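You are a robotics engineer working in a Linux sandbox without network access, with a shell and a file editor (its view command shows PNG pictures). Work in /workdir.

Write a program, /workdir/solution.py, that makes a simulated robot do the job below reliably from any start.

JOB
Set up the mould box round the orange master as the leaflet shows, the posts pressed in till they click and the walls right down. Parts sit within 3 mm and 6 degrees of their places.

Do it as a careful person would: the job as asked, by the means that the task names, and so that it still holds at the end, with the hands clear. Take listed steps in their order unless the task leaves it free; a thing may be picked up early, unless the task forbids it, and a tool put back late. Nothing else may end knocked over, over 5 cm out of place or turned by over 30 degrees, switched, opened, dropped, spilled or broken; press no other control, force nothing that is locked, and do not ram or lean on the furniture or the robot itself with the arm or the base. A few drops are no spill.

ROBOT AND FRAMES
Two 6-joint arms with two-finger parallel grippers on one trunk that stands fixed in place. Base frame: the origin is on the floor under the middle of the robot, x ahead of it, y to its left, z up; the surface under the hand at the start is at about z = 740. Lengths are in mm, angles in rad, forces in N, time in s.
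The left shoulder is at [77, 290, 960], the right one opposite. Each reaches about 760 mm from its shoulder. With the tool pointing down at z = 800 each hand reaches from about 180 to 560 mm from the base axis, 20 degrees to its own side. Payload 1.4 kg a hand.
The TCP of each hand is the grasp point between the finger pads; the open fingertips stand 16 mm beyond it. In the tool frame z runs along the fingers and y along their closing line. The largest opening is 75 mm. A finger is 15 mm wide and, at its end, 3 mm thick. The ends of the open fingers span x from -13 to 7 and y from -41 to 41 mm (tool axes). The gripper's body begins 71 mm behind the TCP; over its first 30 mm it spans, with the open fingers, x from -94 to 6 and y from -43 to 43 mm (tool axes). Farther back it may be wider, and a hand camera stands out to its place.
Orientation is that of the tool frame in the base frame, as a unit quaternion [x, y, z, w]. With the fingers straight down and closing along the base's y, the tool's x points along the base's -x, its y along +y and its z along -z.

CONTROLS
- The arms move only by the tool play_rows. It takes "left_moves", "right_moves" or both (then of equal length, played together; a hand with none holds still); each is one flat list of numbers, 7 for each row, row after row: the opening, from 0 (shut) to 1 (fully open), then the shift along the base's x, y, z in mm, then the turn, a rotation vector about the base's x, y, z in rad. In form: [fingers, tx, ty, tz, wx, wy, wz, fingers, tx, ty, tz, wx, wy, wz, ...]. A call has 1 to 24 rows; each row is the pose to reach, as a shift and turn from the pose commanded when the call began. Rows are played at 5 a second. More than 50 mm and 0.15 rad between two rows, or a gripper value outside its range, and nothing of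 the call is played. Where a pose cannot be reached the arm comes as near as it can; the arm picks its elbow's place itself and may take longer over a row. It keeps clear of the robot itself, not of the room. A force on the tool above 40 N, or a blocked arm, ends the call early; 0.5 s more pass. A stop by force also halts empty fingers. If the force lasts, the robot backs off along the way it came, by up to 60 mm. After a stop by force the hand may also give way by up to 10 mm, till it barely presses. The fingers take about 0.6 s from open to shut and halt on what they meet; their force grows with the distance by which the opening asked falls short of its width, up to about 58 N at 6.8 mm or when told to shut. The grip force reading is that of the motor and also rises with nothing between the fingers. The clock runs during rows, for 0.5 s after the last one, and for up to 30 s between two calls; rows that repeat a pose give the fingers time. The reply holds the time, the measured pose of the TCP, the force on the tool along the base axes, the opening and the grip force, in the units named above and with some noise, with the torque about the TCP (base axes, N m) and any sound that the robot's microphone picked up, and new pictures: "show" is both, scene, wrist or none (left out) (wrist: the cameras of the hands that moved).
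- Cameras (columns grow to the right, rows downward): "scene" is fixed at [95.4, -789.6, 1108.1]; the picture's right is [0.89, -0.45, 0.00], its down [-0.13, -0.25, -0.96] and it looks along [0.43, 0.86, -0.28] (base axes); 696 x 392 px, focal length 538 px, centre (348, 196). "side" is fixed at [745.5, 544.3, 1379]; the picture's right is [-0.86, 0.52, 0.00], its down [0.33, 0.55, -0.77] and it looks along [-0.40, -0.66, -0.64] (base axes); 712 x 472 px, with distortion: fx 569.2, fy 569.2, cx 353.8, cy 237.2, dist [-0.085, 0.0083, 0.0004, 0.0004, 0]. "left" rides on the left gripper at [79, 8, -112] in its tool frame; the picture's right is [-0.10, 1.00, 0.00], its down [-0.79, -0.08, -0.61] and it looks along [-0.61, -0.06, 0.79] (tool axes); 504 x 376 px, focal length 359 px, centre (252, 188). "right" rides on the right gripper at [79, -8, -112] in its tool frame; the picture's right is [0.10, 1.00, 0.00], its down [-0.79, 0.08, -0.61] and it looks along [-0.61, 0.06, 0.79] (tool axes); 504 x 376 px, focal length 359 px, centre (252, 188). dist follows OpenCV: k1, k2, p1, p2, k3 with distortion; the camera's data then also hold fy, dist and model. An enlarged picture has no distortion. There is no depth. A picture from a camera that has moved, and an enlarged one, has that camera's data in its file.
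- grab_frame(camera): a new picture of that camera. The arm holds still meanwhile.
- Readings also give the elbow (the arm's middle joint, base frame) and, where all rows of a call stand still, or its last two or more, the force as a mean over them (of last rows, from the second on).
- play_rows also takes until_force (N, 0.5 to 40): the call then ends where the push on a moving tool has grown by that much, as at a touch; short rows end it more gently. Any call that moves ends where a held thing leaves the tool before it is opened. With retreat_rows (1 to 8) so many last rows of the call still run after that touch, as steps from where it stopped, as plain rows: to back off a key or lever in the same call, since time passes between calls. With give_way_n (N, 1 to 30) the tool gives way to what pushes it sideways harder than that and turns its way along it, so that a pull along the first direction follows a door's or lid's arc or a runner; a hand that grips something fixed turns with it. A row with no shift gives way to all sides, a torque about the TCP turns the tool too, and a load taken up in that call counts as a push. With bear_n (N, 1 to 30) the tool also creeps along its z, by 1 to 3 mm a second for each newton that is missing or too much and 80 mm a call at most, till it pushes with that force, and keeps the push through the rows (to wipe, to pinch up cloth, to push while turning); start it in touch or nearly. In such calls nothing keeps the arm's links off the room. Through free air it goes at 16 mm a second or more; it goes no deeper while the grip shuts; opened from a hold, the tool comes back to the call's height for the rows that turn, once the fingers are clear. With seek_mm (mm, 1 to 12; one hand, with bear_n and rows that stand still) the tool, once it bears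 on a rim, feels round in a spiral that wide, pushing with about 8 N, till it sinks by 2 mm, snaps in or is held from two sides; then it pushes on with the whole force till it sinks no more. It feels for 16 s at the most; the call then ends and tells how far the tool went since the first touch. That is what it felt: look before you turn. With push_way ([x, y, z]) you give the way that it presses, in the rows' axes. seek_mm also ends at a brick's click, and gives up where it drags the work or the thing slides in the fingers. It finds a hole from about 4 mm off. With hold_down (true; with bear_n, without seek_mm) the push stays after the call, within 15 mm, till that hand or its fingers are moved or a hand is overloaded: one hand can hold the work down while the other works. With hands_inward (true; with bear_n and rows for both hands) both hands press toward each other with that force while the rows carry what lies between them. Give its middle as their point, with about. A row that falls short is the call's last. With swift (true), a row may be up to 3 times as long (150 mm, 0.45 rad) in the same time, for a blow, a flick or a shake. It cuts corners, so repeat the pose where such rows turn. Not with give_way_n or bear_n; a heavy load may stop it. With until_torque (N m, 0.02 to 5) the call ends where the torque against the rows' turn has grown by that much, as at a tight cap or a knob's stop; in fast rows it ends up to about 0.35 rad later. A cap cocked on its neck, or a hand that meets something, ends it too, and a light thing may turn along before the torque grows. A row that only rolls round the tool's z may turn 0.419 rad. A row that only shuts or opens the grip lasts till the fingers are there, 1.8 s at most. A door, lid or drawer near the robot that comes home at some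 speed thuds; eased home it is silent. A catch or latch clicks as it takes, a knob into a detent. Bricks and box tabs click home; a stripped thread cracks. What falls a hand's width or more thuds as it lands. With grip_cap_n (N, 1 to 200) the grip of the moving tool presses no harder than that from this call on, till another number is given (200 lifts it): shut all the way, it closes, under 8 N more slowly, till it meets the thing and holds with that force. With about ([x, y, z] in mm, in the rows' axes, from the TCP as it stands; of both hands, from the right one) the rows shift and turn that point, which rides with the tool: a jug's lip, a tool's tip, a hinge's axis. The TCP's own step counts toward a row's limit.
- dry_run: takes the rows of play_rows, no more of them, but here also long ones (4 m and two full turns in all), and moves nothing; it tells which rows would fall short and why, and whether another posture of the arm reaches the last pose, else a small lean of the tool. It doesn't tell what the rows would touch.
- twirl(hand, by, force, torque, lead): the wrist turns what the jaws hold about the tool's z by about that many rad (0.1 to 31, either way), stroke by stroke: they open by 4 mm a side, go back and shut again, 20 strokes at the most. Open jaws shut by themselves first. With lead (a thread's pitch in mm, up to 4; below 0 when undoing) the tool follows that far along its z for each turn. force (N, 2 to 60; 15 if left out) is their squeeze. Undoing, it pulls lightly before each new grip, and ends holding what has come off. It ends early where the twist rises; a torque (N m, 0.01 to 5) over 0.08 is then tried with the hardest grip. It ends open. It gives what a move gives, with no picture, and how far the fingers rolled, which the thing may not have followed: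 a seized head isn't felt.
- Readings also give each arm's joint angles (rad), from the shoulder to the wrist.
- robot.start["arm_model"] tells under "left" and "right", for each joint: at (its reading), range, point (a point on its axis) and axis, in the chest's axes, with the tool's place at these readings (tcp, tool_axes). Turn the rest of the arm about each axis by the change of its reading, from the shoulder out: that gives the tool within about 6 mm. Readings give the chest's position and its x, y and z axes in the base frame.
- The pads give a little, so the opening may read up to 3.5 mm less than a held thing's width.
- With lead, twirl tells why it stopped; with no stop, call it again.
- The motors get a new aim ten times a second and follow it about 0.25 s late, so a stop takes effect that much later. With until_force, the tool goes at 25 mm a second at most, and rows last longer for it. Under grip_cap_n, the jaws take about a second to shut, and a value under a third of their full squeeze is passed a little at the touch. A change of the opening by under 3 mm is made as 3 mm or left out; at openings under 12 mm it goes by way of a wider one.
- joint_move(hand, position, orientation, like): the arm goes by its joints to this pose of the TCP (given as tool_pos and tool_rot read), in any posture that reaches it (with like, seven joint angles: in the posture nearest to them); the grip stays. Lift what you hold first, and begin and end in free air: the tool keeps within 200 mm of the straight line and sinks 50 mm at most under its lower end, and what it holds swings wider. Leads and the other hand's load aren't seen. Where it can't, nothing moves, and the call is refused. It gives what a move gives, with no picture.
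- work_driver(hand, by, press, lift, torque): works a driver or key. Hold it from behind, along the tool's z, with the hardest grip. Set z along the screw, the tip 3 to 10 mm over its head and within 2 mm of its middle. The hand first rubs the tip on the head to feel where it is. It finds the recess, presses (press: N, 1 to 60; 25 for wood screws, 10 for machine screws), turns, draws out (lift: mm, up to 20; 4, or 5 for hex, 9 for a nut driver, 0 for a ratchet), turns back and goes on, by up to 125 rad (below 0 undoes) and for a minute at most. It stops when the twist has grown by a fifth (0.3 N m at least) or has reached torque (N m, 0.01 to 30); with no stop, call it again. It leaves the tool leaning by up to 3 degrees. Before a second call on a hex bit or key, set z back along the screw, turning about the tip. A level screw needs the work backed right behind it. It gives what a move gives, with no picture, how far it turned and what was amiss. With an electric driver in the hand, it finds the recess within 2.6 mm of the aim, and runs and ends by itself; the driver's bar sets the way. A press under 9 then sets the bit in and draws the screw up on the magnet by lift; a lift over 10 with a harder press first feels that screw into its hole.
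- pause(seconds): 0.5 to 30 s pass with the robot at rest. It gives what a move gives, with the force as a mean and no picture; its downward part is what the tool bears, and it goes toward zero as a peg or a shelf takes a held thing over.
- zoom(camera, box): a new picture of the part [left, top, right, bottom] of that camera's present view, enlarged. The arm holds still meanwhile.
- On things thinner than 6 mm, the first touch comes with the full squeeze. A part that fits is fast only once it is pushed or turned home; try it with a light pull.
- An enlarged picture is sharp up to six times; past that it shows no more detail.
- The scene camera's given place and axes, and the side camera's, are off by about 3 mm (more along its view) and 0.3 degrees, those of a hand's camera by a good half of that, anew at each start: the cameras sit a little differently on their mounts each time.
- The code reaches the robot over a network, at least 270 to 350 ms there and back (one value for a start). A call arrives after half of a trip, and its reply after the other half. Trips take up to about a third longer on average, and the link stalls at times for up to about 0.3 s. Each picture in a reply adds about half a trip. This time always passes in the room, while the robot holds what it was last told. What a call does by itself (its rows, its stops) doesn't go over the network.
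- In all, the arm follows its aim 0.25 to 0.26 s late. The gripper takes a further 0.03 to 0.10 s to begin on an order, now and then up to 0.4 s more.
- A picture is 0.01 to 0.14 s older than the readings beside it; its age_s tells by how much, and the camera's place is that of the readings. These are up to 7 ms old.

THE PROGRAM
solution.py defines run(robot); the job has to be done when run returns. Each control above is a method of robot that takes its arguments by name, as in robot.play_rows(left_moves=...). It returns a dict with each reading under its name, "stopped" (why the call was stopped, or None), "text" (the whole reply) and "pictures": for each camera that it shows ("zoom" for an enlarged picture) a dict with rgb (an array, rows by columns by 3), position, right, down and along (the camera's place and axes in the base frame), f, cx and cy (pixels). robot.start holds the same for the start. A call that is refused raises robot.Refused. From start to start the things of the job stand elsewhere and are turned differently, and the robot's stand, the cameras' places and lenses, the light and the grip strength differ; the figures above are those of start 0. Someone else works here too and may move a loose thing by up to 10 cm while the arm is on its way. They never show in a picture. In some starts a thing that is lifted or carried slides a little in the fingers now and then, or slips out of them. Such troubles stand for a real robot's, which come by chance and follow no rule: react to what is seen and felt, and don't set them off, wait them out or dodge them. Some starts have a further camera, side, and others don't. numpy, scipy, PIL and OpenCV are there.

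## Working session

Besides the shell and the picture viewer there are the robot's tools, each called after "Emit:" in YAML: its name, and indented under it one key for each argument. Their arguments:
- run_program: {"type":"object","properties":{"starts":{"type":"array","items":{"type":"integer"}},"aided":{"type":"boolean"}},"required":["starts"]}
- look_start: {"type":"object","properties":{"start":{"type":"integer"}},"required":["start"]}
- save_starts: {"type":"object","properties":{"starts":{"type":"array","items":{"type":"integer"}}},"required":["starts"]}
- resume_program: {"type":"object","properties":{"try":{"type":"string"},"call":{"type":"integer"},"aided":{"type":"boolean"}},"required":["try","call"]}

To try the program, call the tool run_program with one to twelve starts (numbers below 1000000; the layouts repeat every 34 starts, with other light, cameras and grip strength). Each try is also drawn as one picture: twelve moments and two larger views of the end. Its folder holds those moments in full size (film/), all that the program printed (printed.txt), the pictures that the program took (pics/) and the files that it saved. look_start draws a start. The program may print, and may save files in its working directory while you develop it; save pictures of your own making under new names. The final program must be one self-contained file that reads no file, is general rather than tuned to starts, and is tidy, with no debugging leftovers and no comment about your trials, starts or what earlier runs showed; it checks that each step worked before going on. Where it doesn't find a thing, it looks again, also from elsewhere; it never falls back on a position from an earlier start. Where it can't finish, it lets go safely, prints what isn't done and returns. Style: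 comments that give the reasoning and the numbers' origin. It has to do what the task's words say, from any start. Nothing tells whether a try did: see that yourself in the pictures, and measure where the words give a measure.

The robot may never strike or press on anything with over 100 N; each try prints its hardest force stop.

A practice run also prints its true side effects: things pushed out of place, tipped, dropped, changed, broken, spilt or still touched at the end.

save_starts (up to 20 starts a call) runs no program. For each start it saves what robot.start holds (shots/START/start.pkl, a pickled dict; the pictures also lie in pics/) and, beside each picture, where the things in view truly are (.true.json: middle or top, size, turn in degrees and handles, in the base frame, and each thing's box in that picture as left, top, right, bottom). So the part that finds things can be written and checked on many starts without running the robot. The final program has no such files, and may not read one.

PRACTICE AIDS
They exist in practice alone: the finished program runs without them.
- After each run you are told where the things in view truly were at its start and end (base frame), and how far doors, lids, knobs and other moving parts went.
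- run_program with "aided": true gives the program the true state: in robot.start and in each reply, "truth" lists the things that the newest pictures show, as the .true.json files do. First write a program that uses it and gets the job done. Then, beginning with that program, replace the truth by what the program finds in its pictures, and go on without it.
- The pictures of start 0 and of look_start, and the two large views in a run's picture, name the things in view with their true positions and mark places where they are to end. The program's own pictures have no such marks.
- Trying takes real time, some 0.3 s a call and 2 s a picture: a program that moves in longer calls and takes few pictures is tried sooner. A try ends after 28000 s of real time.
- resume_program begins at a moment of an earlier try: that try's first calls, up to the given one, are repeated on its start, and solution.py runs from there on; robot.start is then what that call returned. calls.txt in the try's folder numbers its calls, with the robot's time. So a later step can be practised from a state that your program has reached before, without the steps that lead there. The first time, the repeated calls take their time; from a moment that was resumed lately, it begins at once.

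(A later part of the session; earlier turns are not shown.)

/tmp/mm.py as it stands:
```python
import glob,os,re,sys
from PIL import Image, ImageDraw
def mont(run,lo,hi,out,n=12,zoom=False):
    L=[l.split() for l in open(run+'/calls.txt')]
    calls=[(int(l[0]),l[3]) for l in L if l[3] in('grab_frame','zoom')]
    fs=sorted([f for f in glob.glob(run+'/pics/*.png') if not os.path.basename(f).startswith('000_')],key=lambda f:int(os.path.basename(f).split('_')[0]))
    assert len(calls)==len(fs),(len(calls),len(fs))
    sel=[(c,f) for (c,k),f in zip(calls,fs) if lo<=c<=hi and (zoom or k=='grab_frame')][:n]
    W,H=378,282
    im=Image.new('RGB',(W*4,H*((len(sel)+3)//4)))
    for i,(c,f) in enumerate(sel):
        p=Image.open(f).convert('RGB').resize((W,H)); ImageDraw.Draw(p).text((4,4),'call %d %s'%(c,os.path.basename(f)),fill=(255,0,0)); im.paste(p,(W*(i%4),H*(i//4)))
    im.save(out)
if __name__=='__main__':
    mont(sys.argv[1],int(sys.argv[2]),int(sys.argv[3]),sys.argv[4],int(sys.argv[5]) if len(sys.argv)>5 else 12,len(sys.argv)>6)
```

```bash
cd /workdir && sed -n '678,712p' runs/026_start187/calls.txt | tr '\n' ';'; python3 /tmp/mm.py runs/026_start187 680 714 /tmp/m187.png 16 z
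```

```text
678 1272.2 s zoom;679 1281.8 s play_rows;680 1285.3 s play_rows;681 1286.4 s joint_move;682 1286.8 s grab_frame;683 1287.7 s zoom;684 1288.3 s zoom;685 1291.4 s play_rows;686 1291.8 s zoom;687 1294.3 s play_rows;688 1296.0 s play_rows;689 1297.3 s play_rows;690 1301.0 s play_rows;691 1302.9 s play_rows;692 1311.0 s play_rows;693 1315.6 s play_rows;694 1316.7 s joint_move;695 1317.1 s grab_frame;696 1317.8 s zoom;697 1321.6 s play_rows;698 1322.0 s grab_frame;699 1322.9 s zoom;700 1328.1 s play_rows;701 1328.5 s grab_frame;702 1330.0 s play_rows;703 1331.8 s play_rows;704 1333.7 s play_rows;705 1337.3 s play_rows;706 1337.8 s grab_frame;707 1340.7 s play_rows;708 1341.1 s grab_frame;709 1347.4 s play_rows;710 1347.8 s grab_frame;711 1351.5 s play_rows;712 1351.8 s grab_frame;
```

View /tmp/m187.png

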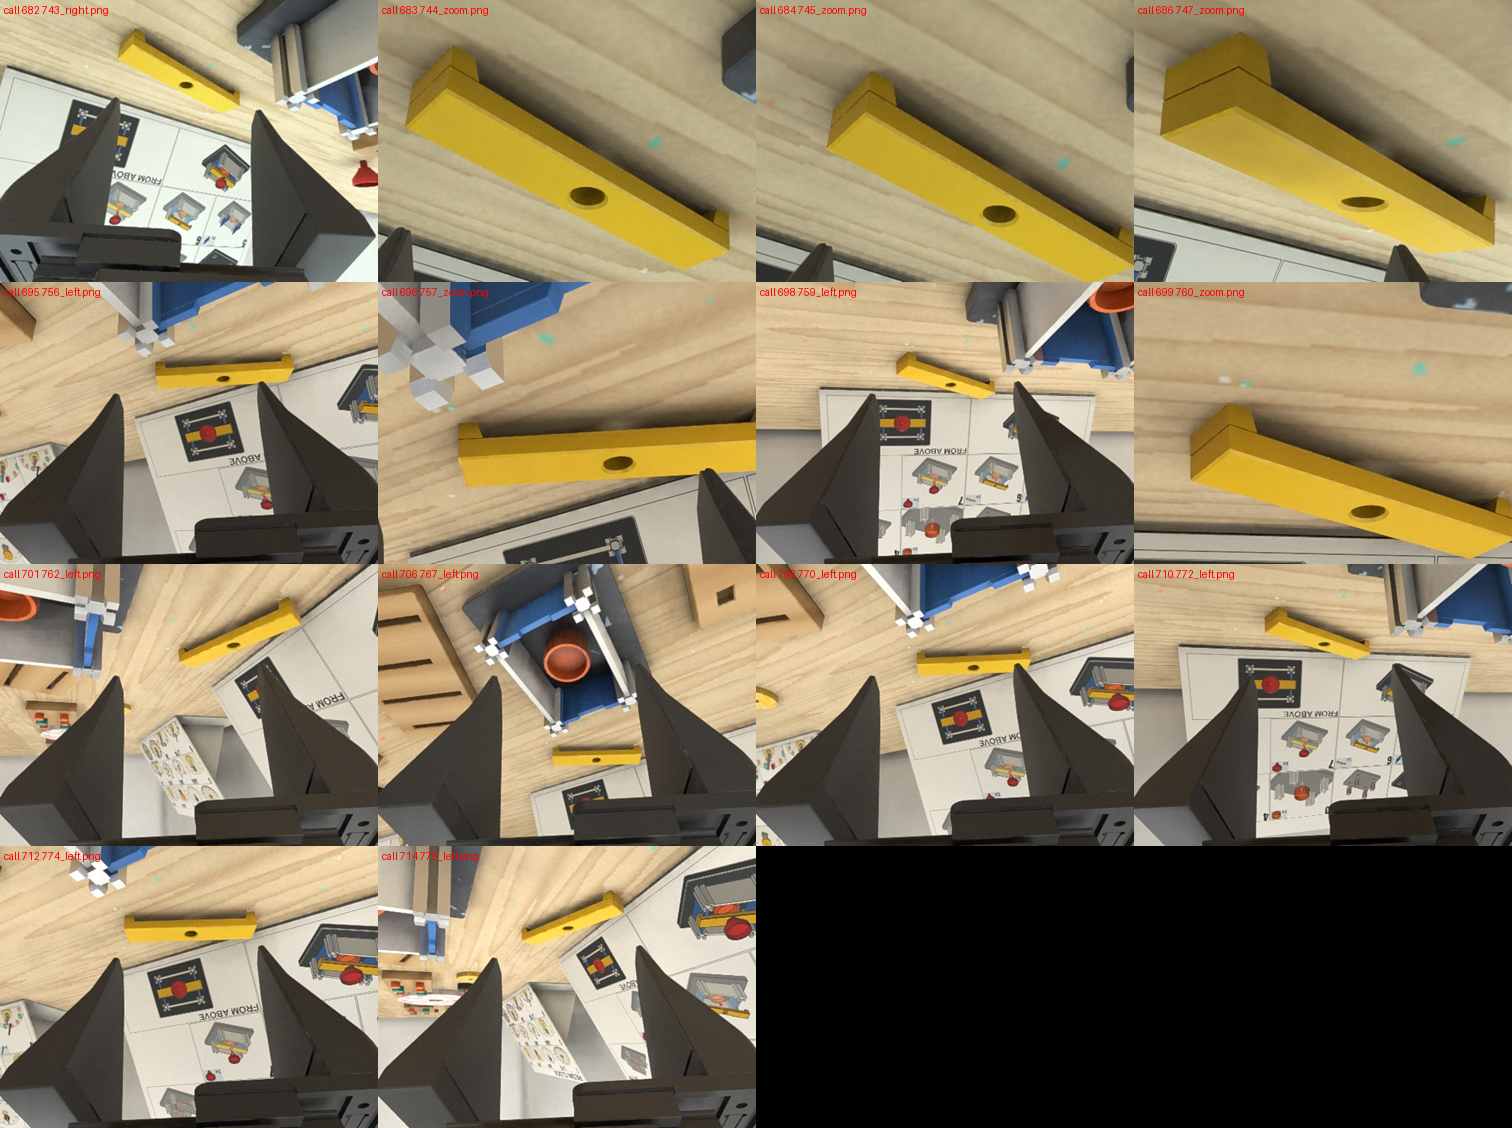

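```bash
cd /workdir && cat src/e_plan.py
```

```text
# ---------------------------------------------------------------- where the hand fits

# Costs weigh risks against each other: about 1 for an easy pose, 4 where the hand has but a millimetre of room
# or a joint is near its limit, and infinite for what can't be done.
ROOM = 10.0         # more room than this makes no difference
PLAYS = (9, 4)      # gap between each open finger and the part: as wanted, and in a tight spot


def clearance(tools, width, things):
    """For each tool pose the least room (mm) between the hand and things or furniture."""
    points, keep_off = hand_points(int(width))
    top = max([TABLE] + [apply(thing.T, thing.kind.corners)[:, 2].max() for thing in things]) + ROOM
    room = np.full(len(tools), ROOM)
    for first in range(0, len(tools), 200):
        some = tools[first:first + 200]
        world = (points @ some[:, :3, :3].transpose(0, 2, 1) + some[:, None, :3, 3]).astype(np.float32)
        x, z = world[:, :, 0], world[:, :, 2]
        platform = np.maximum(x - 186, z - 910)       # the robot's own ends at x 160, z 890, and it keeps off by itself
        least = (np.minimum(z - TABLE, platform) - keep_off).min(1)
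        which, point = np.nonzero((z < top) & (least > -ROOM)[:, None])
        low = world[which, point]
        for thing in things:
            reach = np.linalg.norm(thing.kind.corners - thing.kind.middle, axis=1).max() + ROOM
            near = ((low - thing.middle.astype(np.float32)) ** 2).sum(1) < reach ** 2
            if near.any():
                np.minimum.at(least, which[near], thing.distance(low[near]) - keep_off[point[near]])
        room[first:first + 200] = np.minimum(least, ROOM)
    return room


def tool_costs(arm, tools, width, things, rise, sight=None, spare=0.03):
    """How awkward each tool pose is (inf: impossible), and the opening to use.

    The tool must be able to rise straight by `rise`, and from up there its camera should show the points in `sight`.
    Each joint keeps `spare` rad off its limit.
    """
    raised = tools.copy()
    raised[:, 2, 3] += rise
    q, margin = arm.solve(tools)
    margin = np.minimum(margin, arm.solve(raised)[1])
    # Past 60 degrees the wrist's yaw nears the posture where pitch and roll are one axis.
    able = np.flatnonzero((margin > spare) & (tools[:, 2, 2] < -0.4) & (np.abs(q[:, 4] - np.pi / 2) < 1.1))
    costs, openings, shut = np.full(len(tools), np.inf), np.zeros(len(tools)), np.zeros(len(tools))
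    # The open fingers may straddle something that they would meet as they shut.
    shut[able] = clearance(tools[able], width, things)
    able = able[shut[able] > -1]
    for play, extra in zip(PLAYS, (0, 1)):
        opening = min(width + 2 * play, 75)
        room = np.minimum(clearance(tools[able], opening, things), shut[able])
        cost = extra + 4 / np.maximum(room, 1) + 8 * np.maximum(1 - room, 0) + 0.12 / np.clip(margin[able], 0.03, 0.5)
        cost[room <= -1] = np.inf
        better = cost < costs[able]
        costs[able[better]], openings[able[better]] = cost[better], opening
        able = able[room < np.minimum(shut[able], ROOM / 2)]
    # Within 30 mm and 13 degrees of a pose that has failed, the same may well happen again.
    for T in arm.shunned:
        alike = (tools[:, :3, :3] * T[:3, :3]).sum((1, 2)) > 1 + 2 * np.cos(13 * DEG)
        costs += 2.5 * (alike & (np.linalg.norm(tools[:, :3, 3] - T[:3, 3], axis=1) < 30))
    if sight is not None:
        costs += 0.15 / (arm.sees(raised, sight) + 0.01)
    return costs, openings


def grip_costs(arm, kind, poses, things, rise, wanted=None, sight=None):
    """For each of the part's poses and each way to hold it: the cost, tool pose and opening of its best like turn."""
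    tools = np.asarray(poses)[:, None, None] @ kind.turns[None, None] @ kind.holds[None, :, None]
    costs, openings = np.full(tools.shape[:3], np.inf), np.zeros(tools.shape[:3])
    for width in np.unique(kind.widths):
        some = (kind.widths == width) & (True if wanted is None else wanted)
        if some.any():
            found = tool_costs(arm, tools[:, some].reshape(-1, 4, 4), width, things, rise, sight)
            costs[:, some], openings[:, some] = (a.reshape(len(tools), -1, len(kind.turns)) for a in found)
    i, j = np.indices(costs.shape[:2])
    best = costs.argmin(2)
    return costs[i, j, best], tools[i, j, best], openings[i, j, best]


# ---------------------------------------------------------------- what to move next

LIFT = 16.0         # straight up by this much, a part is free of its holder
HOVER = 7.0         # the gap at which a part is lined up over its lead-in: two of the joints' jerks
AWKWARD = 8.0       # from this cost on, a move is weighed against laying the part down and taking it anew


class Move:
    """One arm takes a thing by one of its holds and sets it down at a goal: a place on the plate, or on the table.

    With no goal it only takes it.
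    """

    def __init__(self, cost, arm, thing, hold_index, tool, opening, goal=None, place=None):
        self.cost, self.arm, self.thing, self.tool, self.opening = cost, arm, thing, tool, opening
        self.goal, self.place = goal, place
        kind, self.grip = thing.kind, inv(thing.T) @ tool
        self.settled, self.width = kind.holds[kind.settled[hold_index]], kind.widths[kind.settled[hold_index]]
        # The normal of the faces that are gripped, in the thing's axes.
        self.across = (self.grip @ inv(kind.holds[hold_index]) @ self.settled)[:3, 1]


def pick_costs(arm, kind, poses, things, wanted=None):
    """As grip_costs, for taking the part: with the holds' own costs."""
    costs, tools, openings = grip_costs(arm, kind, poses, things, LIFT, wanted)
    # Gripped askew, the bridge swings round on the table, and shouldn't sweep anything along.
    for i, j in np.argwhere(np.isfinite(costs) & ~kind.square) if kind is BRIDGE else []:
        swung = apply(tools[i, j] @ inv(kind.holds[kind.settled[j]]), kind.shape.points)
        if swung[:, 0].max() > arm.far + 15 or any(thing.distance(swung).min() < 4 for thing in things):
            costs[i, j] += AWKWARD
    return costs + kind.costs, tools, openings


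def landmarks(plate):
    """Points all over the plate's top: the more of them a picture holds, the better it tells the plate's place."""
    return apply(plate.T, [(x, y, PLATE_TOP) for x in range(-80, 81, 20) for y in range(-66, 67, 22)])


def put_costs(arm, kind, poses, things, wanted, plate=None):
    """For each pose, on the plate if that is given, and each hold by which the thing was taken: the cost of setting it there."""
    rise, sight = (kind.entry + HOVER, landmarks(plate)) if plate else (LIFT, None)
    settled = np.isin(np.arange(len(wanted)), kind.settled[wanted])
    return grip_costs(arm, kind, poses, things, rise, settled, sight)[0][:, kind.settled]


def end_costs(arm, kind, things, plate, places):
    """For each hold that lies flat on the pads: the least cost of building the part in at one of the places."""
    return np.where(kind.square, put_costs(arm, kind, plate.T @ places, things, kind.square, plate).min(0), np.inf)


def free_spots(things, size, bare):
    """Points of the table that were seen to be bare and where a thing of this radius has room, roomiest first."""
    spots = np.array([(x, y, TABLE + 8) for x in range(250, 600, 35) for y in range(-260, 430, 35)])
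    room = np.min([thing.distance(spots) for thing in things], 0) - size
    order = np.argsort(-np.minimum(room, 45) + 0.02 * np.hypot(spots[:, 0] - 420, spots[:, 1]))
    return (spot * [1, 1, 0] for spot in spots[order[room[order] > 14]] if bare(spot, size + 8))


def direct_moves(arms, things, part, plate, places):
    """The cheapest move of a part to each of the places that it can be brought to."""
    kind, others, moves = part.kind, [thing for thing in things if thing is not part], []
    for arm in arms:
        (picks,), (tools,), (openings,) = pick_costs(arm, kind, [part.T], others)
        for costs, place in zip(picks + put_costs(arm, kind, plate.T @ places, others, np.isfinite(picks), plate), places):
            best = costs.argmin()
            if np.isfinite(costs[best]):
                moves.append(Move(costs[best], arm, part, best, tools[best], openings[best], plate.T @ place, place))
    return moves


def stopovers(arms, things, kind, plate, places, bare):
    """For one free spot after another: the ways to rest a part there, and what it costs to bring it on to one of the places."""
    ends = [end_costs(arm, kind, things, plate, places) for arm in arms]
    rest = next(T for T in kind.rests if apply(T, kind.corners)[:, 2].min() < TABLE + 1.5)
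    yaws = [0] if kind.round else np.arange(0, 360 if rest[2, 2] < 0.5 else 180, 20)
    for spot in islice(free_spots(things, np.hypot(*apply(rest, kind.corners)[:, :2].T).max(), bare), 80):
        poses = np.array([pose(rot_z(yaw * DEG), spot) @ rest for yaw in yaws])
        onward = np.min([(pick_costs(arm, kind, poses, things, np.isfinite(end))[0] + end).min(1)
                         for arm, end in zip(arms, ends)], 0)
        if np.isfinite(onward).any():
            yield poses[np.isfinite(onward)], onward[np.isfinite(onward)]


def detour(arms, things, part, plate, places, bare):
    """The cheapest move that lays a part down where it can be taken anew and brought to one of the places, or None."""
    kind, others, best = part.kind, [thing for thing in things if thing is not part], None
    picks = [(arm, *(a[0] for a in pick_costs(arm, kind, [part.T], others))) for arm in arms]
    picks = [pick for pick in picks if np.isfinite(pick[1]).any()]
    for tried, (poses, onward) in enumerate(stopovers(arms, others, kind, plate, places, bare) if picks else []):
        if best is not None and tried > 24:
            break
        for arm, costs, tools, openings in picks:
            costs = costs + put_costs(arm, kind, poses, others, np.isfinite(costs)) + onward[:, None]
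            i, j = np.unravel_index(costs.argmin(), costs.shape)
            if costs[i, j] < (best.cost if best else np.inf):
                best = Move(costs[i, j], arm, part, j, tools[j], openings[j], poses[i])
    return best


def cheapest_move(arms, things, parts, plate, places, bare):
    """The cheapest move of one of these like parts to, or toward, one of the places; or None."""
    best = min((move for part in parts for move in direct_moves(arms, things, part, plate, places)),
               key=lambda move: move.cost, default=None)
    # A wall stood on the table is easily knocked over, so it makes no stopover.
    if (best is None or best.cost > AWKWARD) and parts[0].kind not in (WHITE, BLUE):
        for part in parts:
            move = detour(arms, things, part, plate, places, bare)
            if move and move.cost + 2 < (best.cost if best else np.inf):
                return move
    return best


def pick_up(arms, things, parts, plate, places):
    """The cheapest way to take one of the parts at all, best so that the other hand can take it over and build it in; or None."""
    moves = []
    for part, (arm, other) in product(parts, (arms, arms[::-1])):
        kind, others = part.kind, [thing for thing in things if thing is not part]
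        (costs,), (tools,), (openings,) = pick_costs(arm, kind, [part.T], others)
        order = np.argsort(costs)[:np.isfinite(costs).sum()]
        order = order[np.sort(np.unique(kind.settled[order], return_index=True)[1])]
        if len(order):
            ends = end_costs(other, kind, others, plate, places) + kind.costs
            k, total = handy(arm, other, kind, kind.settled[order], costs[order], ends)
            moves.append(Move(total, arm, part, order[k], tools[order[k]], openings[order[k]]))
    return min(moves, key=lambda move: move.cost, default=None)


def first_of_two(arms, things, parts, plate, places):
    """Of two like parts and two places, the direct move that is cheapest together with the one that must follow; or None."""
    def total(move):
        after = [thing for thing in things if thing is not move.thing] + [Thing(move.thing.kind, move.goal)]
        left = places[[not np.array_equal(place, move.place) for place in places]]
        following = direct_moves(arms, after, parts[move.thing is parts[0]], plate, left)
        return move.cost + min([other.cost for other in following] + [3 * AWKWARD])
    return min((move for part in parts for move in direct_moves(arms, things, part, plate, places)), key=total, default=None)


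def next_move(arms, things, parts, plate, places, bare):
    """The move to make next for one of these like parts, or None."""
    kind, hardness = parts[0].kind, []
    if kind in (WHITE, BLUE) and len(parts) == len(places) == 2:
        return first_of_two(arms, things, parts, plate, places) or pick_up(arms, things, parts, plate, places)
    standing = [part for part in parts if not part.lying]
    for i, place in enumerate(places):
        filled = [thing for thing in things if thing not in parts] + [Thing(kind, plate.T @ T) for T in np.delete(places, i, 0)]
        hardness.append(min((end_costs(arm, kind, filled, plate, place[None]) + kind.costs).min() for arm in arms))
    # The place that would be hardest to get at once the others are filled goes first.
    for i in np.argsort(hardness)[::-1] if standing else []:
        move = cheapest_move(arms, things, standing, plate, places[i:i + 1], bare)
        if move:
            return move
    # A lying post is first stood loosely in whichever socket suits a slanting hand, and taken on from there.
    return cheapest_move(arms, things, parts, plate, places, bare) or pick_up(arms, things, parts, plate, places)


# ---------------------------------------------------------------- from hand to hand

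def backed(tools, by=70.0):
    """Tool poses drawn back along the fingers, far enough to be clear of a part that they held."""
    return tools @ pose(None, [0, 0, -by])


def spacing(arm, q, other, other_q):
    """The least gap between the two arms, over these postures of each."""
    (points, sizes), (balls, radii) = arm.body(q), other.body(other_q)
    return (np.linalg.norm(points[:, None] - balls, axis=2) - sizes[:, None] - radii).min()


def takeovers(kind, in_hand, width, order):
    """The holds in this order by which a second hand keeps clear of the one that holds the part, as they come and go.

    Gives each hold's index, its tool pose in the first hand's tool axes, and the opening to come with.
    """
    hand = hand_shape(min(round(width) + 12, 75), True)
    for i, turn in product(order, kind.turns[::1 + kind.round]):
        T, opening = in_hand @ turn @ kind.holds[i], min(int(kind.widths[i]) + 2 * PLAYS[0], 75)
        points, keep_off = hand_points(opening)
        on_the_way = T, backed(T, 25), backed(T, 50), shifted(T, 25 * UP), shifted(T, 50 * UP)
        if all((hand.distance(apply(U, points)) - keep_off).min() > 3 for U in on_the_way):
            yield i, T, opening


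def mid_air_costs(arm, tools):
    """How awkward it is to come to each tool pose along the fingers, which shouldn't point upward."""
    q, margin = arm.solve(tools)
    margin = np.minimum(margin, arm.solve(backed(tools))[1])
    able = (margin > 0.08) & (np.abs(q[:, 4] - np.pi / 2) < 1.0) & (tools[:, 2, 2] < 0.1)
    return np.where(able, 0.3 / np.clip(margin, 0.08, 0.6) + tools[:, 2, 2], np.inf)


def offers(giver, in_hand, width, taker, kind, worth):
    """The ways to pass on a part that is held thus, cheapest first; `worth` is what each hold will cost the taker afterwards.

    Gives the cost, the giver's tool pose, and the index of the taker's hold, its tool pose and its opening.
    """
    # Poses are drawn by chance from the space that both arms reach, high over the things.
    tools = np.tile(np.eye(4), (12000, 1, 1))
    tools[:, :3, :3] = Rotation.random(len(tools), 0).as_matrix()
    middles = np.random.default_rng(0).uniform([340, -120, TABLE + 200], [520, 120, TABLE + 280], (len(tools), 3))
    tools[:, :3, 3] = middles - tools[:, :3, :3] @ apply(in_hand, kind.middle)
    own = mid_air_costs(giver, tools)
    tools, own, found, offered = tools[np.isfinite(own)], own[np.isfinite(own)], [], set()
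    for i, T, opening in takeovers(kind, in_hand, width, np.flatnonzero(np.isfinite(worth) & kind.square)):
        costs = own + mid_air_costs(taker, tools @ T) + worth[i]
        found += [(costs[k], tools[k], i, tools[k] @ T, opening) for k in np.argsort(costs)[:4] if np.isfinite(costs[k])]
    for cost, tool, i, taking, opening in sorted(found, key=lambda offer: offer[0]):
        (given, gone), (taken, coming) = giver.solve([tool, backed(tool)])[0], taker.solve([taking, backed(taking)])[0]
        # At the meeting itself the balls that stand for the hands may overlap.
        if (i not in offered and spacing(giver, given, taker, taken) > -25
                and spacing(giver, given, taker, np.linspace(coming, taker.berth, 8)) > 0
                and spacing(taker, taken, giver, np.linspace(gone, giver.berth, 8)) > 0):
            offered.add(i)
            yield cost, tool, i, taking, opening


def handy(giver, taker, kind, holds, costs, ends):
    """Which of these holds, cheapest first, is best for passing the part to a hand that builds it in; and the whole cost."""
    totals = []
    for i, cost in islice(zip(holds, costs), 60 if np.isfinite(ends).any() else 1):
        totals.append(cost + next(offers(giver, inv(kind.holds[i]), kind.widths[i], taker, kind, ends), [5 * AWKWARD])[0])
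        if totals[-1] < cost + AWKWARD:
            break
    return np.argmin(totals), min(totals)


def meeting(giver, taker, things, plate, places):
    """Where the giver should hold its part out, and the taker's move; or None."""
    thing, kind, others = giver.held, giver.held.kind, [thing for thing in things if thing is not giver.held]
    back, ends = (end_costs(arm, kind, others, plate, places) for arm in (giver, taker))
    offer = next(offers(giver, giver.in_hand, giver.width, taker, kind, ends + kind.costs), None)
    if offer is None:
        # A hand that can't build the part in holds it out in its turn.
        interim = list(offers(giver, giver.in_hand, giver.width, taker, kind, 5 * AWKWARD + kind.costs))
        if not interim:
            return None
        costs, _, holds, _, _ = zip(*interim)
        offer = interim[handy(taker, giver, kind, holds, costs, back + kind.costs)[0]]
    cost, tool, i, taking, opening = offer
    thing.T = tool @ giver.in_hand
    return tool, Move(cost, taker, thing, i, taking, opening)
```

```bash
cd /workdir && cat src/c_parts.py | sed -n '1,347p'
```

```text
# ---------------------------------------------------------------- the things of the job

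# The sizes are the parts' own, measured in enlarged pictures; where they lie is always found anew.
TABLE = 740.0
PLATE_TOP, HOLDER_TOP = 16.0, 20.0
SOCKETS = [(x, y) for x in (-55, 55) for y in (-42, 42)]
HOLDER_SOCKETS = [(x, y) for x in (-26, 26) for y in (-26, 26)]


def add_sockets(shape, places, z):
    for at in places:
        shape.loop(rectangle(7.4, 7.4, z, at), 4, 1.5, 0.5)
        shape.loop(rectangle(6.2, 6.2, z - 1.25, at), 3, 1.5)


def slab(hx, hy, top):
    """A block with rounded corners and a 1 mm chamfer round its top."""
    shape = Shape().solid(np.vstack([rectangle(hx, hy, 0), rectangle(hx, hy, top - 1.5)]))
    shape.loop(rectangle(hx, hy, top - 1), 7, 7, 0.5)
    shape.loop(rectangle(hx - 1, hy - 1, top), 7, 7, 0.5)
    shape.loop(rectangle(hx, hy, 0.3), 7, 7)
    return shape


def plate_shape():
    shape = slab(85, 70, PLATE_TOP)
    add_sockets(shape, SOCKETS, PLATE_TOP)
    shape.circle(2.75, 24, 6)
    shape.flank(4, 17, 4, 21.5, 2)
    return shape


def post_holder_shape():
    shape = slab(52, 52, HOLDER_TOP)
    add_sockets(shape, HOLDER_SOCKETS, HOLDER_TOP)
    return shape


def funnel_holder_shape():
    shape = slab(28, 28, 24)
    shape.circle(6.2, 22.7, 12)
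    return shape


def post_shape():
    """Origin at the shoulder: a core with four corner bars, tapered on top, and the tenon below."""
    shape = Shape().solid(box_corners((-5, 5), (-5, 5), (0, 54)))
    shape.solid(np.vstack([rectangle(6, 6, 0), rectangle(6, 6, -8), rectangle(5, 5, -9)]))
    for k in range(4):
        R = rot_z(k * np.pi / 2)
        low, mid, top = (np.array([[s, s, z], [10, s, z], [10, 10, z], [s, 10, z]]) @ R.T
                         for s, z in ((2.85, 0), (2.85, 53), (4.45, 56)))
        shape.solid(np.vstack([low, mid, top]))
        shape.loop(top, 2, 0.7)
        shape.line(low[2], top[2], 4, 1)
        for i in (1, 3):
            shape.line(low[i], mid[i], 4, 1, 0.7)
            shape.line(low[i], low[2], 2, 0.7)
        shape.line(R @ [6, 6, 0], R @ [6, 6, -8], 2.3, 0.7)
        shape.line(R @ [5, -2.85, 54], R @ [5, 2.85, 54], 2.2, 0.7, 0.7)
    shape.loop(rectangle(5, 5, -9), 2, 0.7, 0.7)
    shape.loop(rectangle(6, 6, -8), 2.2, 0.7, 0.7)
    return shape


def wall_shape(half, notch):
    """Origin in the middle of the lower edge; x runs along the wall."""
    rim = [(half, 0), (half, 52), *notch, *[(-x, z) for x, z in notch[::-1]], (-half, 52), (-half, 0)]
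    shape = Shape().solid(box_corners((-half, half), (-2.5, 2.5), (0, min(z for _, z in rim[1:-1]))))
    for sign in (-1, 1):
        if notch:
            shape.solid([[sign * x, y, z] for x, z in rim[:4] for y in (-2.5, 2.5)])
        shape.loop(np.array([[x, sign * 2.5, z] for x, z in rim]), 3.5, 0.7)
    # Seen edge-on, as it is in the hand, only the short edges tell where a wall is along itself.
    for x, z in rim:
        shape.line([x, -2.5, z], [x, 2.5, z], 0.6, 0.7, 1.5)
    for x in (-half, half) if notch else ():
        shape.line([x, -2.5, 48], [x, 2.5, 48], 0.6, 0.7, 0.5)      # a seam
    return shape


def notch_shape():
    """The edges that tell which way up a blue wall is: its notch, and the straight stretch opposite."""
    shape = Shape().solid(box_corners((-36.5, 36.5), (-2.5, 2.5), (0, 48)))
    for sign, y in product((-1, 1), (-2.5, 2.5)):
        shape.line([0, y, 0], [sign * 13, y, 0], 1)
        shape.line([0, y, 48], [sign * 13, y, 48], 1)
        shape.line([sign * 13.7, y, 48], [sign * 15.1, y, 52], 1)
    return shape


def bridge_shape():
    """Origin on the ground between the feet; the bar spans z 9 to 18."""
    shape = Shape().solid(box_corners((-69, 69), (-13, 13), (9, 17.5)))
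    shape.loop(rectangle(68.8, 12.8, 17.7), 3.5, 1)
    for sign in (-1, 1):
        foot = [(58.1, 9), (61.1, 0), (69, 0), (69, 17.5)]
        shape.solid([[sign * x, y, z] for x, z in foot for y in (-13, 13)])
        shape.line([-58, sign * 13, 9], [58, sign * 13, 9], 4, 1)
        for z in (0, 9):            # the foot's lower edge, and its seam with the bar
            shape.line([sign * 69, -13, z], [sign * 69, 13, z], 3, 1)
        for (x0, z0), (x1, z1) in zip(foot, foot[1:]):
            for y in (-13, 13):
                shape.line([sign * x0, y, z0], [sign * x1, y, z1], 2.5, 0.7)
        shape.line([sign * 61.1, -13, 0], [sign * 61.1, 13, 0], 3, 1)
    shape.circle(7.5, 18, 12, 0.5)
    shape.circle(6.2, 16.7, 16)
    shape.circle(6.2, 9, 16)
    return shape


def funnel_shape():
    """Origin at the tip of the spout."""
    shape = Shape().solid(np.vstack([ring(24, 46, 32), ring(24, 35, 32), ring(10.4, 16.7, 32), ring(10.4, 15, 32)]))
    shape.solid(np.vstack([ring(5.75, 15), ring(5.75, 0)]))
    shape.circle(24, 46, 36)
    shape.circle(22.1, 46, 36, 0.7)
    shape.circle(24, 35, 30, 0.5)
    shape.circle(10.4, 15, 18, 0.7)
    shape.circle(5.6, 0.3, 14)
    shape.flank(24, 35, 24, 46, 3)
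    shape.flank(10.4, 16.7, 24, 35, 6)
    shape.flank(5.75, 1, 5.75, 15, 4)
    return shape


def master_shape():
    shape = Shape().solid(np.vstack([ring(23.3, 1, 32), ring(23.3, 30, 32), ring(21.8, 32, 32)]))
    shape.circle(21.8, 32, 36)
    shape.circle(19.2, 32, 36)
    shape.circle(23.3, 1, 36, 0.5)
    shape.circle(4.5, 1, 12)                # the hole for the plate's pin
    shape.flank(23.3, 2, 23.3, 29, 7)
    return shape


def hold(tip, tilt, lean=0.0, skew=0.0):
    """Tool pose in a part's axes: the fingers close along y and end at `tip`.

    A tilt (degrees) above 0 lowers the hand's camera; lean and skew set the pads askew on the part.
    """
    R = rot_z(skew * DEG) @ rot([lean * DEG, 0, 0]) @ rot([0, -tilt * DEG, 0]) @ np.diag([-1.0, 1, -1])
    return pose(R, tip - R @ [1, 0, 16])


def all_round(R, at, width, beyond, tilts=(*range(-165, -29, 15), *range(75, 181, 15)), cost=3):
    """Holds for a part that has fallen: they close along R's y through the point `at`, which the fingertips pass by `beyond`."""
    return [(pose(R, at) @ hold(np.zeros(3), tilt) @ pose(None, [0, 0, beyond]), width, cost) for tilt in tilts]


class Kind:
    """A kind of thing: its looks, its like turns about z, the ways it rests and the ways to hold it.

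    A grip is (the tool's pose in the thing's axes, the width between the pads, its cost: 0 if upright and in the middle).
    `entry` is the height above its place at which it meets the lead-in on its way down; below `inside` it is past it.
    """

    def __init__(self, name, shape, colour, turns, rests, grips=(), entry=0, inside=0):
        self.name, self.shape, self.colour = name, shape, colour
        self.turns = np.array([pose(rot_z(2 * np.pi * k / turns)) for k in range(turns)])
        self.round = turns > 4
        self.corners = np.vstack(shape.corners)
        self.middle = (self.corners.min(0) + self.corners.max(0)) / 2
        self.bulk = Shape().solid(self.corners)
        points = np.random.default_rng(0).uniform(self.corners.min(0), self.corners.max(0), (600, 3))
        self.core = points[shape.distance(points) < -0.8]
        self.rests = [self.resting(R, height) for R, height in rests]
        self.holds = np.array([T for T, _, _ in grips])
        self.widths = np.array([width for _, width, _ in grips])
        self.costs = np.array([cost for _, _, cost in grips])
        # A part that is gripped askew turns till it lies flat on the pads: that hold is listed before its askew ones.
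        self.square = np.array([np.abs(T[:3, 1]).max() > 0.9999 for T in self.holds], bool)
        self.settled = np.maximum.accumulate(np.arange(len(grips)) * self.square).astype(int)
        self.entry, self.inside, self.tip = entry, inside, self.corners[:, 2].min() * UP

    def resting(self, R, height):
        """The pose with this turn, the middle over the origin and the lowest corner at a height over the table."""
        return pose(R, [*-(R @ self.middle)[:2], TABLE + height - (self.corners @ R[2]).min()])

    def falls(self):
        """Poses about 15 degrees apart for all the ways in which it may lie or lean: low down, or on top of the box."""
        ups = np.zeros((0, 3))
        for up in [*np.eye(3), *-np.eye(3), *unit(np.random.default_rng(0).normal(size=(2000, 3)))]:
            if not (ups @ (self.turns[:, :3, :3] @ up).T > np.cos(13 * DEG)).any():
                ups = np.vstack([ups, up])
        turns = [rot([0, -np.arccos(z), 0]) @ rot_z(-np.arctan2(y, x)) for x, y, z in ups]
        return [self.resting(R, height) for R in turns for height in (8, 50)]

    def skin(self, rest):
        """Points of a resting thing that show its colour from wherever above it is seen."""
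        points, (low, *_, high) = apply(rest, self.core), np.sort(apply(rest, self.corners)[:, 2])
        points = points[points[:, 2] > low + 0.45 * (high - low)][:24]
        if self.colour == "metal" and np.abs(rest[2, :3]).max() > 0.999:        # its sides mirror the table
            points[:, 2] = high
        return points


LEVEL, ON_SIDE = np.eye(3), rot([0, np.pi / 2, 0])
ENDWAYS = rot([np.pi / 2, 0, 0])        # for holds that close along a part's z


def post_grips():
    grips = [(hold([0, 0, 32], tilt), 20, abs(tilt) / 40) for tilt in (0, 12, 24, 36, 48, -12, -24)]
    # Held aslant, a post can be both taken off the table and stood up.
    grips += [(hold([-2.5 * np.sign(tilt), 0, z], tilt), 20, 1.5) for tilt in (-42, -48, -54, 54, 59, 64) for z in (36, 42)]
    # From straight above, a lying post can only be laid elsewhere: by its sides or by its ends.
    grips += [(hold([-2.5 * np.sign(tilt), 0, z], tilt), 20, abs(z - 28) / 20 + abs(abs(tilt) - 90) / 40)
              for tilt in (-70, -90, -110, 70, 90, 110) for z in (8, 18, 28, 38, 48)]
    grips += [(pose(R, [0, 0, 23.5]) @ hold([0, 0, -3], 0), 65, 2.5) for R in (ENDWAYS, ENDWAYS.T)]
    return grips + all_round(LEVEL, [0, 0, 12], 20, 6, (130, 150, 165, 180, -165, -150, -130))


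def wall_grips(half):
    # A hand that leans across the wall reaches farther; as it shuts, the wall turns flat onto the pads.
    grips = [(hold([x, 0, 33], tilt, lean), round(5 + 38 * np.sin(abs(lean) * DEG)), abs(tilt) / 40 + abs(x) / 30 + abs(lean))
             for tilt in (0, 12, 24, 33, 41, 48, 54, 60, -12, -24) for x in (-26, -18, -9, 0, 9, 18, 26)
             for lean in (0, -3, 3, -6, 6, -9, 9, -12, 12, -16, 16)]
    # A wall that lies flat can only be taken by its upper and lower edges: beside the notch, or at an end that juts out.
    grips += [grip for R in (ENDWAYS, ENDWAYS.T) for x in (-25, 25, 3.5 - half, half - 3.5)
              for grip in all_round(R, [x, 0, 26], 52, 0.5, range(-45, 46, 15), 8)]
    # One that leans on something is taken by its faces, if need be only 9 mm from an edge.
    grips += [grip for x in (-15, 15) for grip in all_round(LEVEL, [x, 0, 26], 5, -8)]
    return grips + [(hold([x, 0, z], tilt), 5, 6) for x in (9 - half, -20, 20, half - 9) for z in (9, 43)
                    for tilt in range(-165, 181, 15) if np.cos(tilt * DEG) * (z - 26) > 0 or np.sin(tilt * DEG) * x < -20]


def bridge_grips():
    # Far out and crosswise, it is only reached by a hand that is set askew on it, and that leans outward as well.
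    grips = [(hold([x, 0, z], tilt, lean * np.sign(skew), skew), round(26 / np.cos(skew * DEG) + 24 * abs(np.tan(skew * DEG))),
              abs(tilt) / 40 + abs(x) / 30 + abs(skew) / 5 + (lean + z - 7) / 3)
             for tilt, z in ((0, 7), (15, 7), (30, 7), (42, 7), (49, 7), (-15, 7), (36, 11.5), (45, 11.5), (53, 11.5))
             for x in (0, -22, 22, -50, 50) for skew in (0, -15, 15, -30, 30, -40, 40, -48, 48)
             for lean in ((0, 5, 10) if skew and z > 10 else (0,))]
    # Fallen, it lies on its back or on its side.
    grips += [grip for x in (-45, -22, 22, 45)
              for grip in all_round(LEVEL, [x, 0, 13.5], 26, 2.5, (-60, -30, 120, 150, 165, 180, -165, -150, -120))]
    return grips + [grip for R in (ENDWAYS, ENDWAYS.T) for x in (-30, 30)
                    for grip in all_round(R, [x, 0, 13.5], 9, 3, range(-45, 46, 15))]


def cup_grips(width, heights):
    """The fingertips pass the axis by 6 mm, so that the pads' faces hold the widest part."""
    return [(hold([1 + 6 * np.sin(tilt * DEG), 0, z], tilt), width, abs(tilt - 10) / 40 + (z - heights[0]) / 8)
            for tilt in (0, 10, 20, 28, 36, 43, 49, 54, 58, 61, -12) for z in heights]


def master_grips():
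    ends = [grip for R in (ENDWAYS, ENDWAYS.T) for grip in all_round(R, [0, 0, 16], 32, -4, [0])]
    return cup_grips(46.6, (14, 20, 26)) + all_round(LEVEL, [0, 0, 16], 46.6, 5) + ends


def funnel_grips():
    spout = all_round(LEVEL, [0, 0, 6], 11.5, 5, (90, 120, 150, 180, -150, -120, -90))
    return cup_grips(48, (29, 34)) + all_round(LEVEL, [0, 0, 39], 48, 4) + spout


PLATE = Kind("base plate", plate_shape(), "dark", 2, [(LEVEL, 0)])
POST = Kind("post", post_shape(), "metal", 4, [(LEVEL, HOLDER_TOP - 9), (ON_SIDE, 0)], post_grips(), 9, 4.5)
MASTER = Kind("master", master_shape(), "orange", 24, [(LEVEL, 1)], master_grips(), 8, 3.5)
WHITE = Kind("white wall", wall_shape(49.5, []), "white", 2, [(LEVEL, 8)], wall_grips(49.5), 56, 45)
BLUE = Kind("blue wall", wall_shape(36.5, [(15.1, 52), (13.7, 48)]), "blue", 2, [(LEVEL, 8)], wall_grips(36.5), 56, 45)
BRIDGE = Kind("bridge", bridge_shape(), "yellow", 2, [(LEVEL, 0)], bridge_grips(), 4, 2)
FUNNEL = Kind("funnel", funnel_shape(), "red", 24, [(LEVEL, 0), (LEVEL, 9)], funnel_grips(), 15, 10.5)
POST_HOLDER = Kind("post holder", post_holder_shape(), "brown", 4, [(LEVEL, 0)])
WALL_HOLDER = Kind("wall holder", slab(58, 96, HOLDER_TOP), "brown", 2, [(LEVEL, 0)])
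FUNNEL_HOLDER = Kind("funnel holder", funnel_holder_shape(), "brown", 4, [(LEVEL, 0)])

# The leaflet's steps in their order, with the parts' places in the plate's axes.
STEPS = [(POST, [pose(None, [x, y, PLATE_TOP]) for x, y in SOCKETS]),
         (MASTER, [pose(None, [0, 0, PLATE_TOP])]),
         (WHITE, [pose(None, [0, y, PLATE_TOP]) for y in (-42, 42)]),
         (BLUE, [pose(rot_z(np.pi / 2), [x, 0, PLATE_TOP]) for x in (-55, 55)]),
         (BRIDGE, [pose(None, [0, 0, PLATE_TOP + 39])]),
         (FUNNEL, [pose(None, [0, 0, PLATE_TOP + 42])])]


class Thing:
    def __init__(self, kind, T, merit=1.0):
        self.kind, self.T, self.merit = kind, T, merit
        self.place = None               # its place in the plate's axes, once it is built in
        self.home = False               # whether it is right down there, and a post has clicked
        self.astray = False             # whether it may have fallen, and so may lie anyhow
        self.failures = 0               # how often in a row it couldn't be taken, or didn't go in

    @property
    def middle(self):
        return apply(self.T, self.kind.middle)

    @property
    def lying(self):
        return self.T[2, 2] < 0.5

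    def distance(self, points):
        """Distance of the points from its convex hull; never too large, below 0 inside."""
        return self.kind.bulk.distance(apply(inv(self.T), points))


# ---------------------------------------------------------------- the hand (tool axes)

def hand_solids(width):
    """Corners of the convex pieces of the hand at this opening: the given sizes, and between them what pictures show."""
    sections = [[(6.5, 2.5, 16), (-4.5, 2.5, 16)], [(6.5, 6, 0), (-20, 4, 0)], [(6.5, 13, -22), (-42, 7, -22)],
                [(6.5, 18, -35), (-60, 10, -35)], [(6.5, 22, -48), (-93, 12, -48)], [(6.5, 23, -72), (-93, 23, -72)]]
    solids = [np.array([[x, sign * (width / 2 + y * outer), z] for x, y, z in a + b for outer in (0, 1)])
              for a, b in zip(sections, sections[1:]) for sign in (-1, 1)]
    solids.append(box_corners((-94, 7), (-43, 43), (-100, -62)))
    solids.append(np.vstack([ring(31, z, 8) for z in (-100, -200)]) + [-44, 0, 0])
    solids.append(box_corners((72, 102), (-22, 22), (-137, -107)))      # the camera, on either hand
    solids.append(box_corners((-15, 72), (-13, 13), (-132, -120)))      # its stalk
    return solids


@lru_cache(None)
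def hand_shape(width, whole=False):
    """The part of a hand that lies before its own camera, or the whole."""
    shape = Shape()
    for corners in hand_solids(width)[:None if whole else 11]:
        shape.solid(corners)
    return shape


@lru_cache(None)
def hand_points(width):
    """Points on the hand's edges and across its faces, and the room that each should keep."""
    points = []
    for corners in hand_solids(width):
        step = 4 if corners[:, 2].max() > -30 else 9
        for face in ConvexHull(corners).simplices:
            for a, b in zip(corners[face], corners[np.roll(face, 1)]):
                points.append(np.linspace(a, b, 2 + int(np.linalg.norm(b - a) / step)))
    points = np.unique(np.vstack(points).round(1), axis=0)
    # Errors of the tool's angle count the more the farther a point is from the fingertips.
    return points, np.minimum(np.linalg.norm(points - [0, 0, 16], axis=1) / 30, 4)


def finger_edges():
    """The edges that a hand's camera sees of its fully open fingers."""
    shape = Shape()
    for sign in (-1, 1):
        side = np.array([1, sign, 1])
        shape.line(side * [5.3, 41.7, 8.4], side * [5.3, 45.0, -10.6], 1.5, 1)
        shape.line(side * [5.3, 45.0, -10.6], side * [5.3, 63.8, -55.6], 2.3, 2)
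        shape.line(side * [-12.6, 37.5, 8.4], side * [-41.8, 38.8, -27.6], 2.4, 2)
        shape.line(side * [3.8, 37.5, 15], side * [-4.2, 37.5, 15], 1.1, 0.5)
    return shape
```

```bash
cd /workdir && cat dev.py; ls; ls shots | tr '\n' ' '; cat src/dev_log.py
```

```text
import json,glob,pickle,hashlib,os,sys,time
from PIL import Image
from mont import mont
def load_src(*names):
    for n in (names or [f for f in sorted(glob.glob('/workdir/src/[a-z]_*.py'))]):
        exec(compile(open(n).read(),n,'exec'),globals())
load_src()
np.set_printoptions(precision=2,suppress=True,linewidth=190)
def load_pic(f):
    p=json.load(open(f[:-4]+'.json')); p['rgb']=np.array(Image.open(f).convert('RGB')); return p
def draw(view,items,scale=2,img=None,dot=1):
    im=cv2.resize(view.rgb[:,:,::-1],None,fx=scale,fy=scale,interpolation=cv2.INTER_CUBIC) if img is None else img
    for it in items:
        shape,T=it[:2]; cov=it[2] if len(it)>2 else (); col=it[3] if len(it)>3 else (0,255,0)
        p,t,w=visible_edges(view,shape,T,cov)
        for u in view.project(apply(T,p)):
            cv2.circle(im,tuple(np.round(((u+0.5)*scale-0.5)*16).astype(int)),int(16*dot),col,-1,cv2.LINE_AA,4)
    return im
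def shape_fit(make,par,views,Ts,free,schedule=((12,2.0),(8,1.5),(4,1.0),(2.5,0.7),(2,0.7),(1.5,0.7)),prior=(30,0.1),covers=None,verbose=True):
    """fit shape parameters and one pose per view"""
    par=dict(par); Ts=[T.copy() for T in Ts]; n=len(free); T0=[T.copy() for T in Ts]; p0=dict(par)
    for reach,sigma in schedule:
        S=make(**par); D=[make(**dict(par,**{k:par[k]+1e-3})) for k in free]
        data=[]
        for i,(v,T) in enumerate(zip(views,Ts)):
            eye=apply(inv(T),v.pose[:3,3]); P,Tn,W=S.edges(eye)
            p,t,w=visible_edges(v,S,T,covers[i] if covers else ())
            if len(p)==0: data.append(None); continue
            idx=np.array([np.abs(P-x).sum(1).argmin() for x in p])
            loc,px,nr=outline(v,T,p,t); J=twist_rows(v,loc,nr,T[:3,3])
            Js=np.stack([(J[:,:3]*((d.edges(eye)[0][idx]-p)@T[:3,:3].T/1e-3)).sum(1) for d in D],1) if n else np.zeros((len(p),0))
            data.append((J,Js,w,*edge_candidates(v,px,nr,reach,sigma)))
        N=n+6*len(Ts); x=np.zeros(N)
        for width in np.geomspace(reach*0.6,max(reach*0.25,0.5),5):
            H=np.zeros((N,N)); g=np.zeros(N); sup=[]
            H[np.arange(n),np.arange(n)]=1/3.0**2; g[:n]=[(p0[k]-par[k])/9 for k in free]
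            for i,d in enumerate(data):
                s=slice(n+6*i,n+6*i+6); L=np.diag([prior[0]**-2.]*3+[prior[1]**-2.]*3); H[s,s]+=L; g[s]+=L@np.r_[gap(Ts[i],T0[i])]
                if d is None: sup.append(0); continue
                J,Js,w,o,st=d; ix=np.r_[np.arange(n),np.arange(N)[s]]; A=np.c_[Js,J]
                m,c=soft_match(o,st,A@x[ix],width); ww=w*c/width**2
                H[np.ix_(ix,ix)]+=A.T@(A*ww[:,None]); g[ix]+=A.T@(ww*m); sup.append((c*w).sum()/w.sum())
            x=np.linalg.solve(H,g)
        for k,d in zip(free,x[:n]): par[k]+=d
        Ts=[nudged(T,x[n+6*i:n+6*i+3],x[n+6*i+3:n+6*i+6]) for i,T in enumerate(Ts)]
    if verbose: print({k:round(float(par[k]),2) for k in free},'sd',np.sqrt(np.diag(np.linalg.inv(H)))[:n],'support',np.array(sup))
    return par,Ts,np.array(sup)
__pycache__
build.sh
cal0.pkl
cals.pkl
data.py
dev.py
ed.py
exp1.py
exp10.py
exp11.py
exp12.py
exp13.py
exp14.py
exp2.py
exp3.py
exp4.py
exp5.py
exp6.py
exp7.py
exp8.py
exp9.py
exp_base.py
feas.py
feas2.py
feas3.py
final.sh
floors.pkl
h_job_v1.py
leaf.pkl
m1.py
m2.py
m3.py
m4.py
m5.py
m6.py
m7.py
m8.py
maps.py
mont.py
nl.py
offs.pkl
ov.py
pics
plate_par.pkl
plate_sg.pkl
q.py
rp.py
runs
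search.pkl
shots
sight.pkl
solution.py
src
src_v2
src_v3
src_v4
src_v5
src_v6
src_v7
src_v8
st.py
start0
t1.py
t10.py
t11.py
t12.py
t13.py
t14.py
t15.py
t16.py
t17.py
t18.py
t19.py
t2.py
t20.py
t21.py
t22.py
t23.py
t24.py
t25.py
t26.py
t27.py
t28.py
t29.py
t3.py
t30.py
t31.py
t32.py
t33.py
t34.py
t35.py
t36.py
t37.py
t38.py
t39.py
t4.py
t40.py
t41.py
t42.py
t43.py
t44.py
t45.py
t46.py
t47.py
t48.py
t49.py
t5.py
t50.py
t51.py
t52.py
t53.py
t54.py
t55.py
t56.py
t57.py
t58.py
t59.py
t6.py
t60.py
t61.py
t62.py
t63.py
t64.py
t7.py
t8.py
t9.py
tr.py
truth.py
0 1 10 11 12 13 14 15 16 17 18 19 2 20 21 22 23 24 25 26 27 28 29 3 30 31 32 33 4 5 6 7 8 9 
# ---------------------------------------------------------------- development only
import pickle, hashlib, time as _time, traceback, signal, threading, os, sys
WALL_LIMIT = globals().get("WALL_LIMIT", 600)
CPU_GAP_LIMIT = 200
def _strip(r):
    out = dict(r)
    out["pictures"] = {c: dict(p, rgb=hashlib.md5(np.ascontiguousarray(p["rgb"]).tobytes()).hexdigest()) for c, p in (r.get("pictures") or {}).items()}
    return out
class Watchdog(BaseException):
    pass
class Logged:
    def __init__(self, robot):
        self.r = robot; self.start = robot.start; self.Refused = robot.Refused
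        self.log = [("start", {}, _strip(robot.start))]
        self.notes = []; self.t0 = _time.time(); self.cpu = _time.process_time(); self.wait = {}
    def note(self, *a):
        self.notes.append((len(self.log) - 1,) + a)
    def __getattr__(self, name):
        f = getattr(self.r, name)
        def call(**kw):
            t = _time.time()
            if t - self.t0 > WALL_LIMIT: raise Watchdog("wall limit")
            try:
                r = f(**kw)
            except self.Refused as e:
                self.log.append((name, kw, {"refused": str(e)})); raise
            finally:
                self.cpu = _time.process_time()
            w = self.wait.setdefault(name, [0, 0.0]); w[0] += 1; w[1] = round(w[1] + _time.time() - t, 1)
            self.log.append((name, kw, _strip(r)))
            return r
        return call
    def save(self):
        pickle.dump({"log": self.log, "notes": self.notes}, open("log.pkl", "wb"))
_run = run
def run(robot):
    global LOG
    L = LOG = Logged(robot)
    t0 = _time.process_time()
    done = threading.Event(); main = threading.main_thread().ident
    def guard():
        while not done.wait(5):
            if _time.process_time() - L.cpu > CPU_GAP_LIMIT or _time.time() - L.t0 > WALL_LIMIT + 90:
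                print("WATCHDOG"); traceback.print_stack(sys._current_frames()[main], file=sys.stdout); L.save(); sys.stdout.flush(); os._exit(1)
    threading.Thread(target=guard, daemon=True).start()
    try:
        _run(L)
    except Watchdog as e:
        print("WATCHDOG", e)
    finally:
        done.set(); L.save()
        print("cpu %.0f s, wall %.0f s, %d calls" % (_time.process_time() - t0, _time.time() - L.t0, len(L.log) - 1), L.wait)
```

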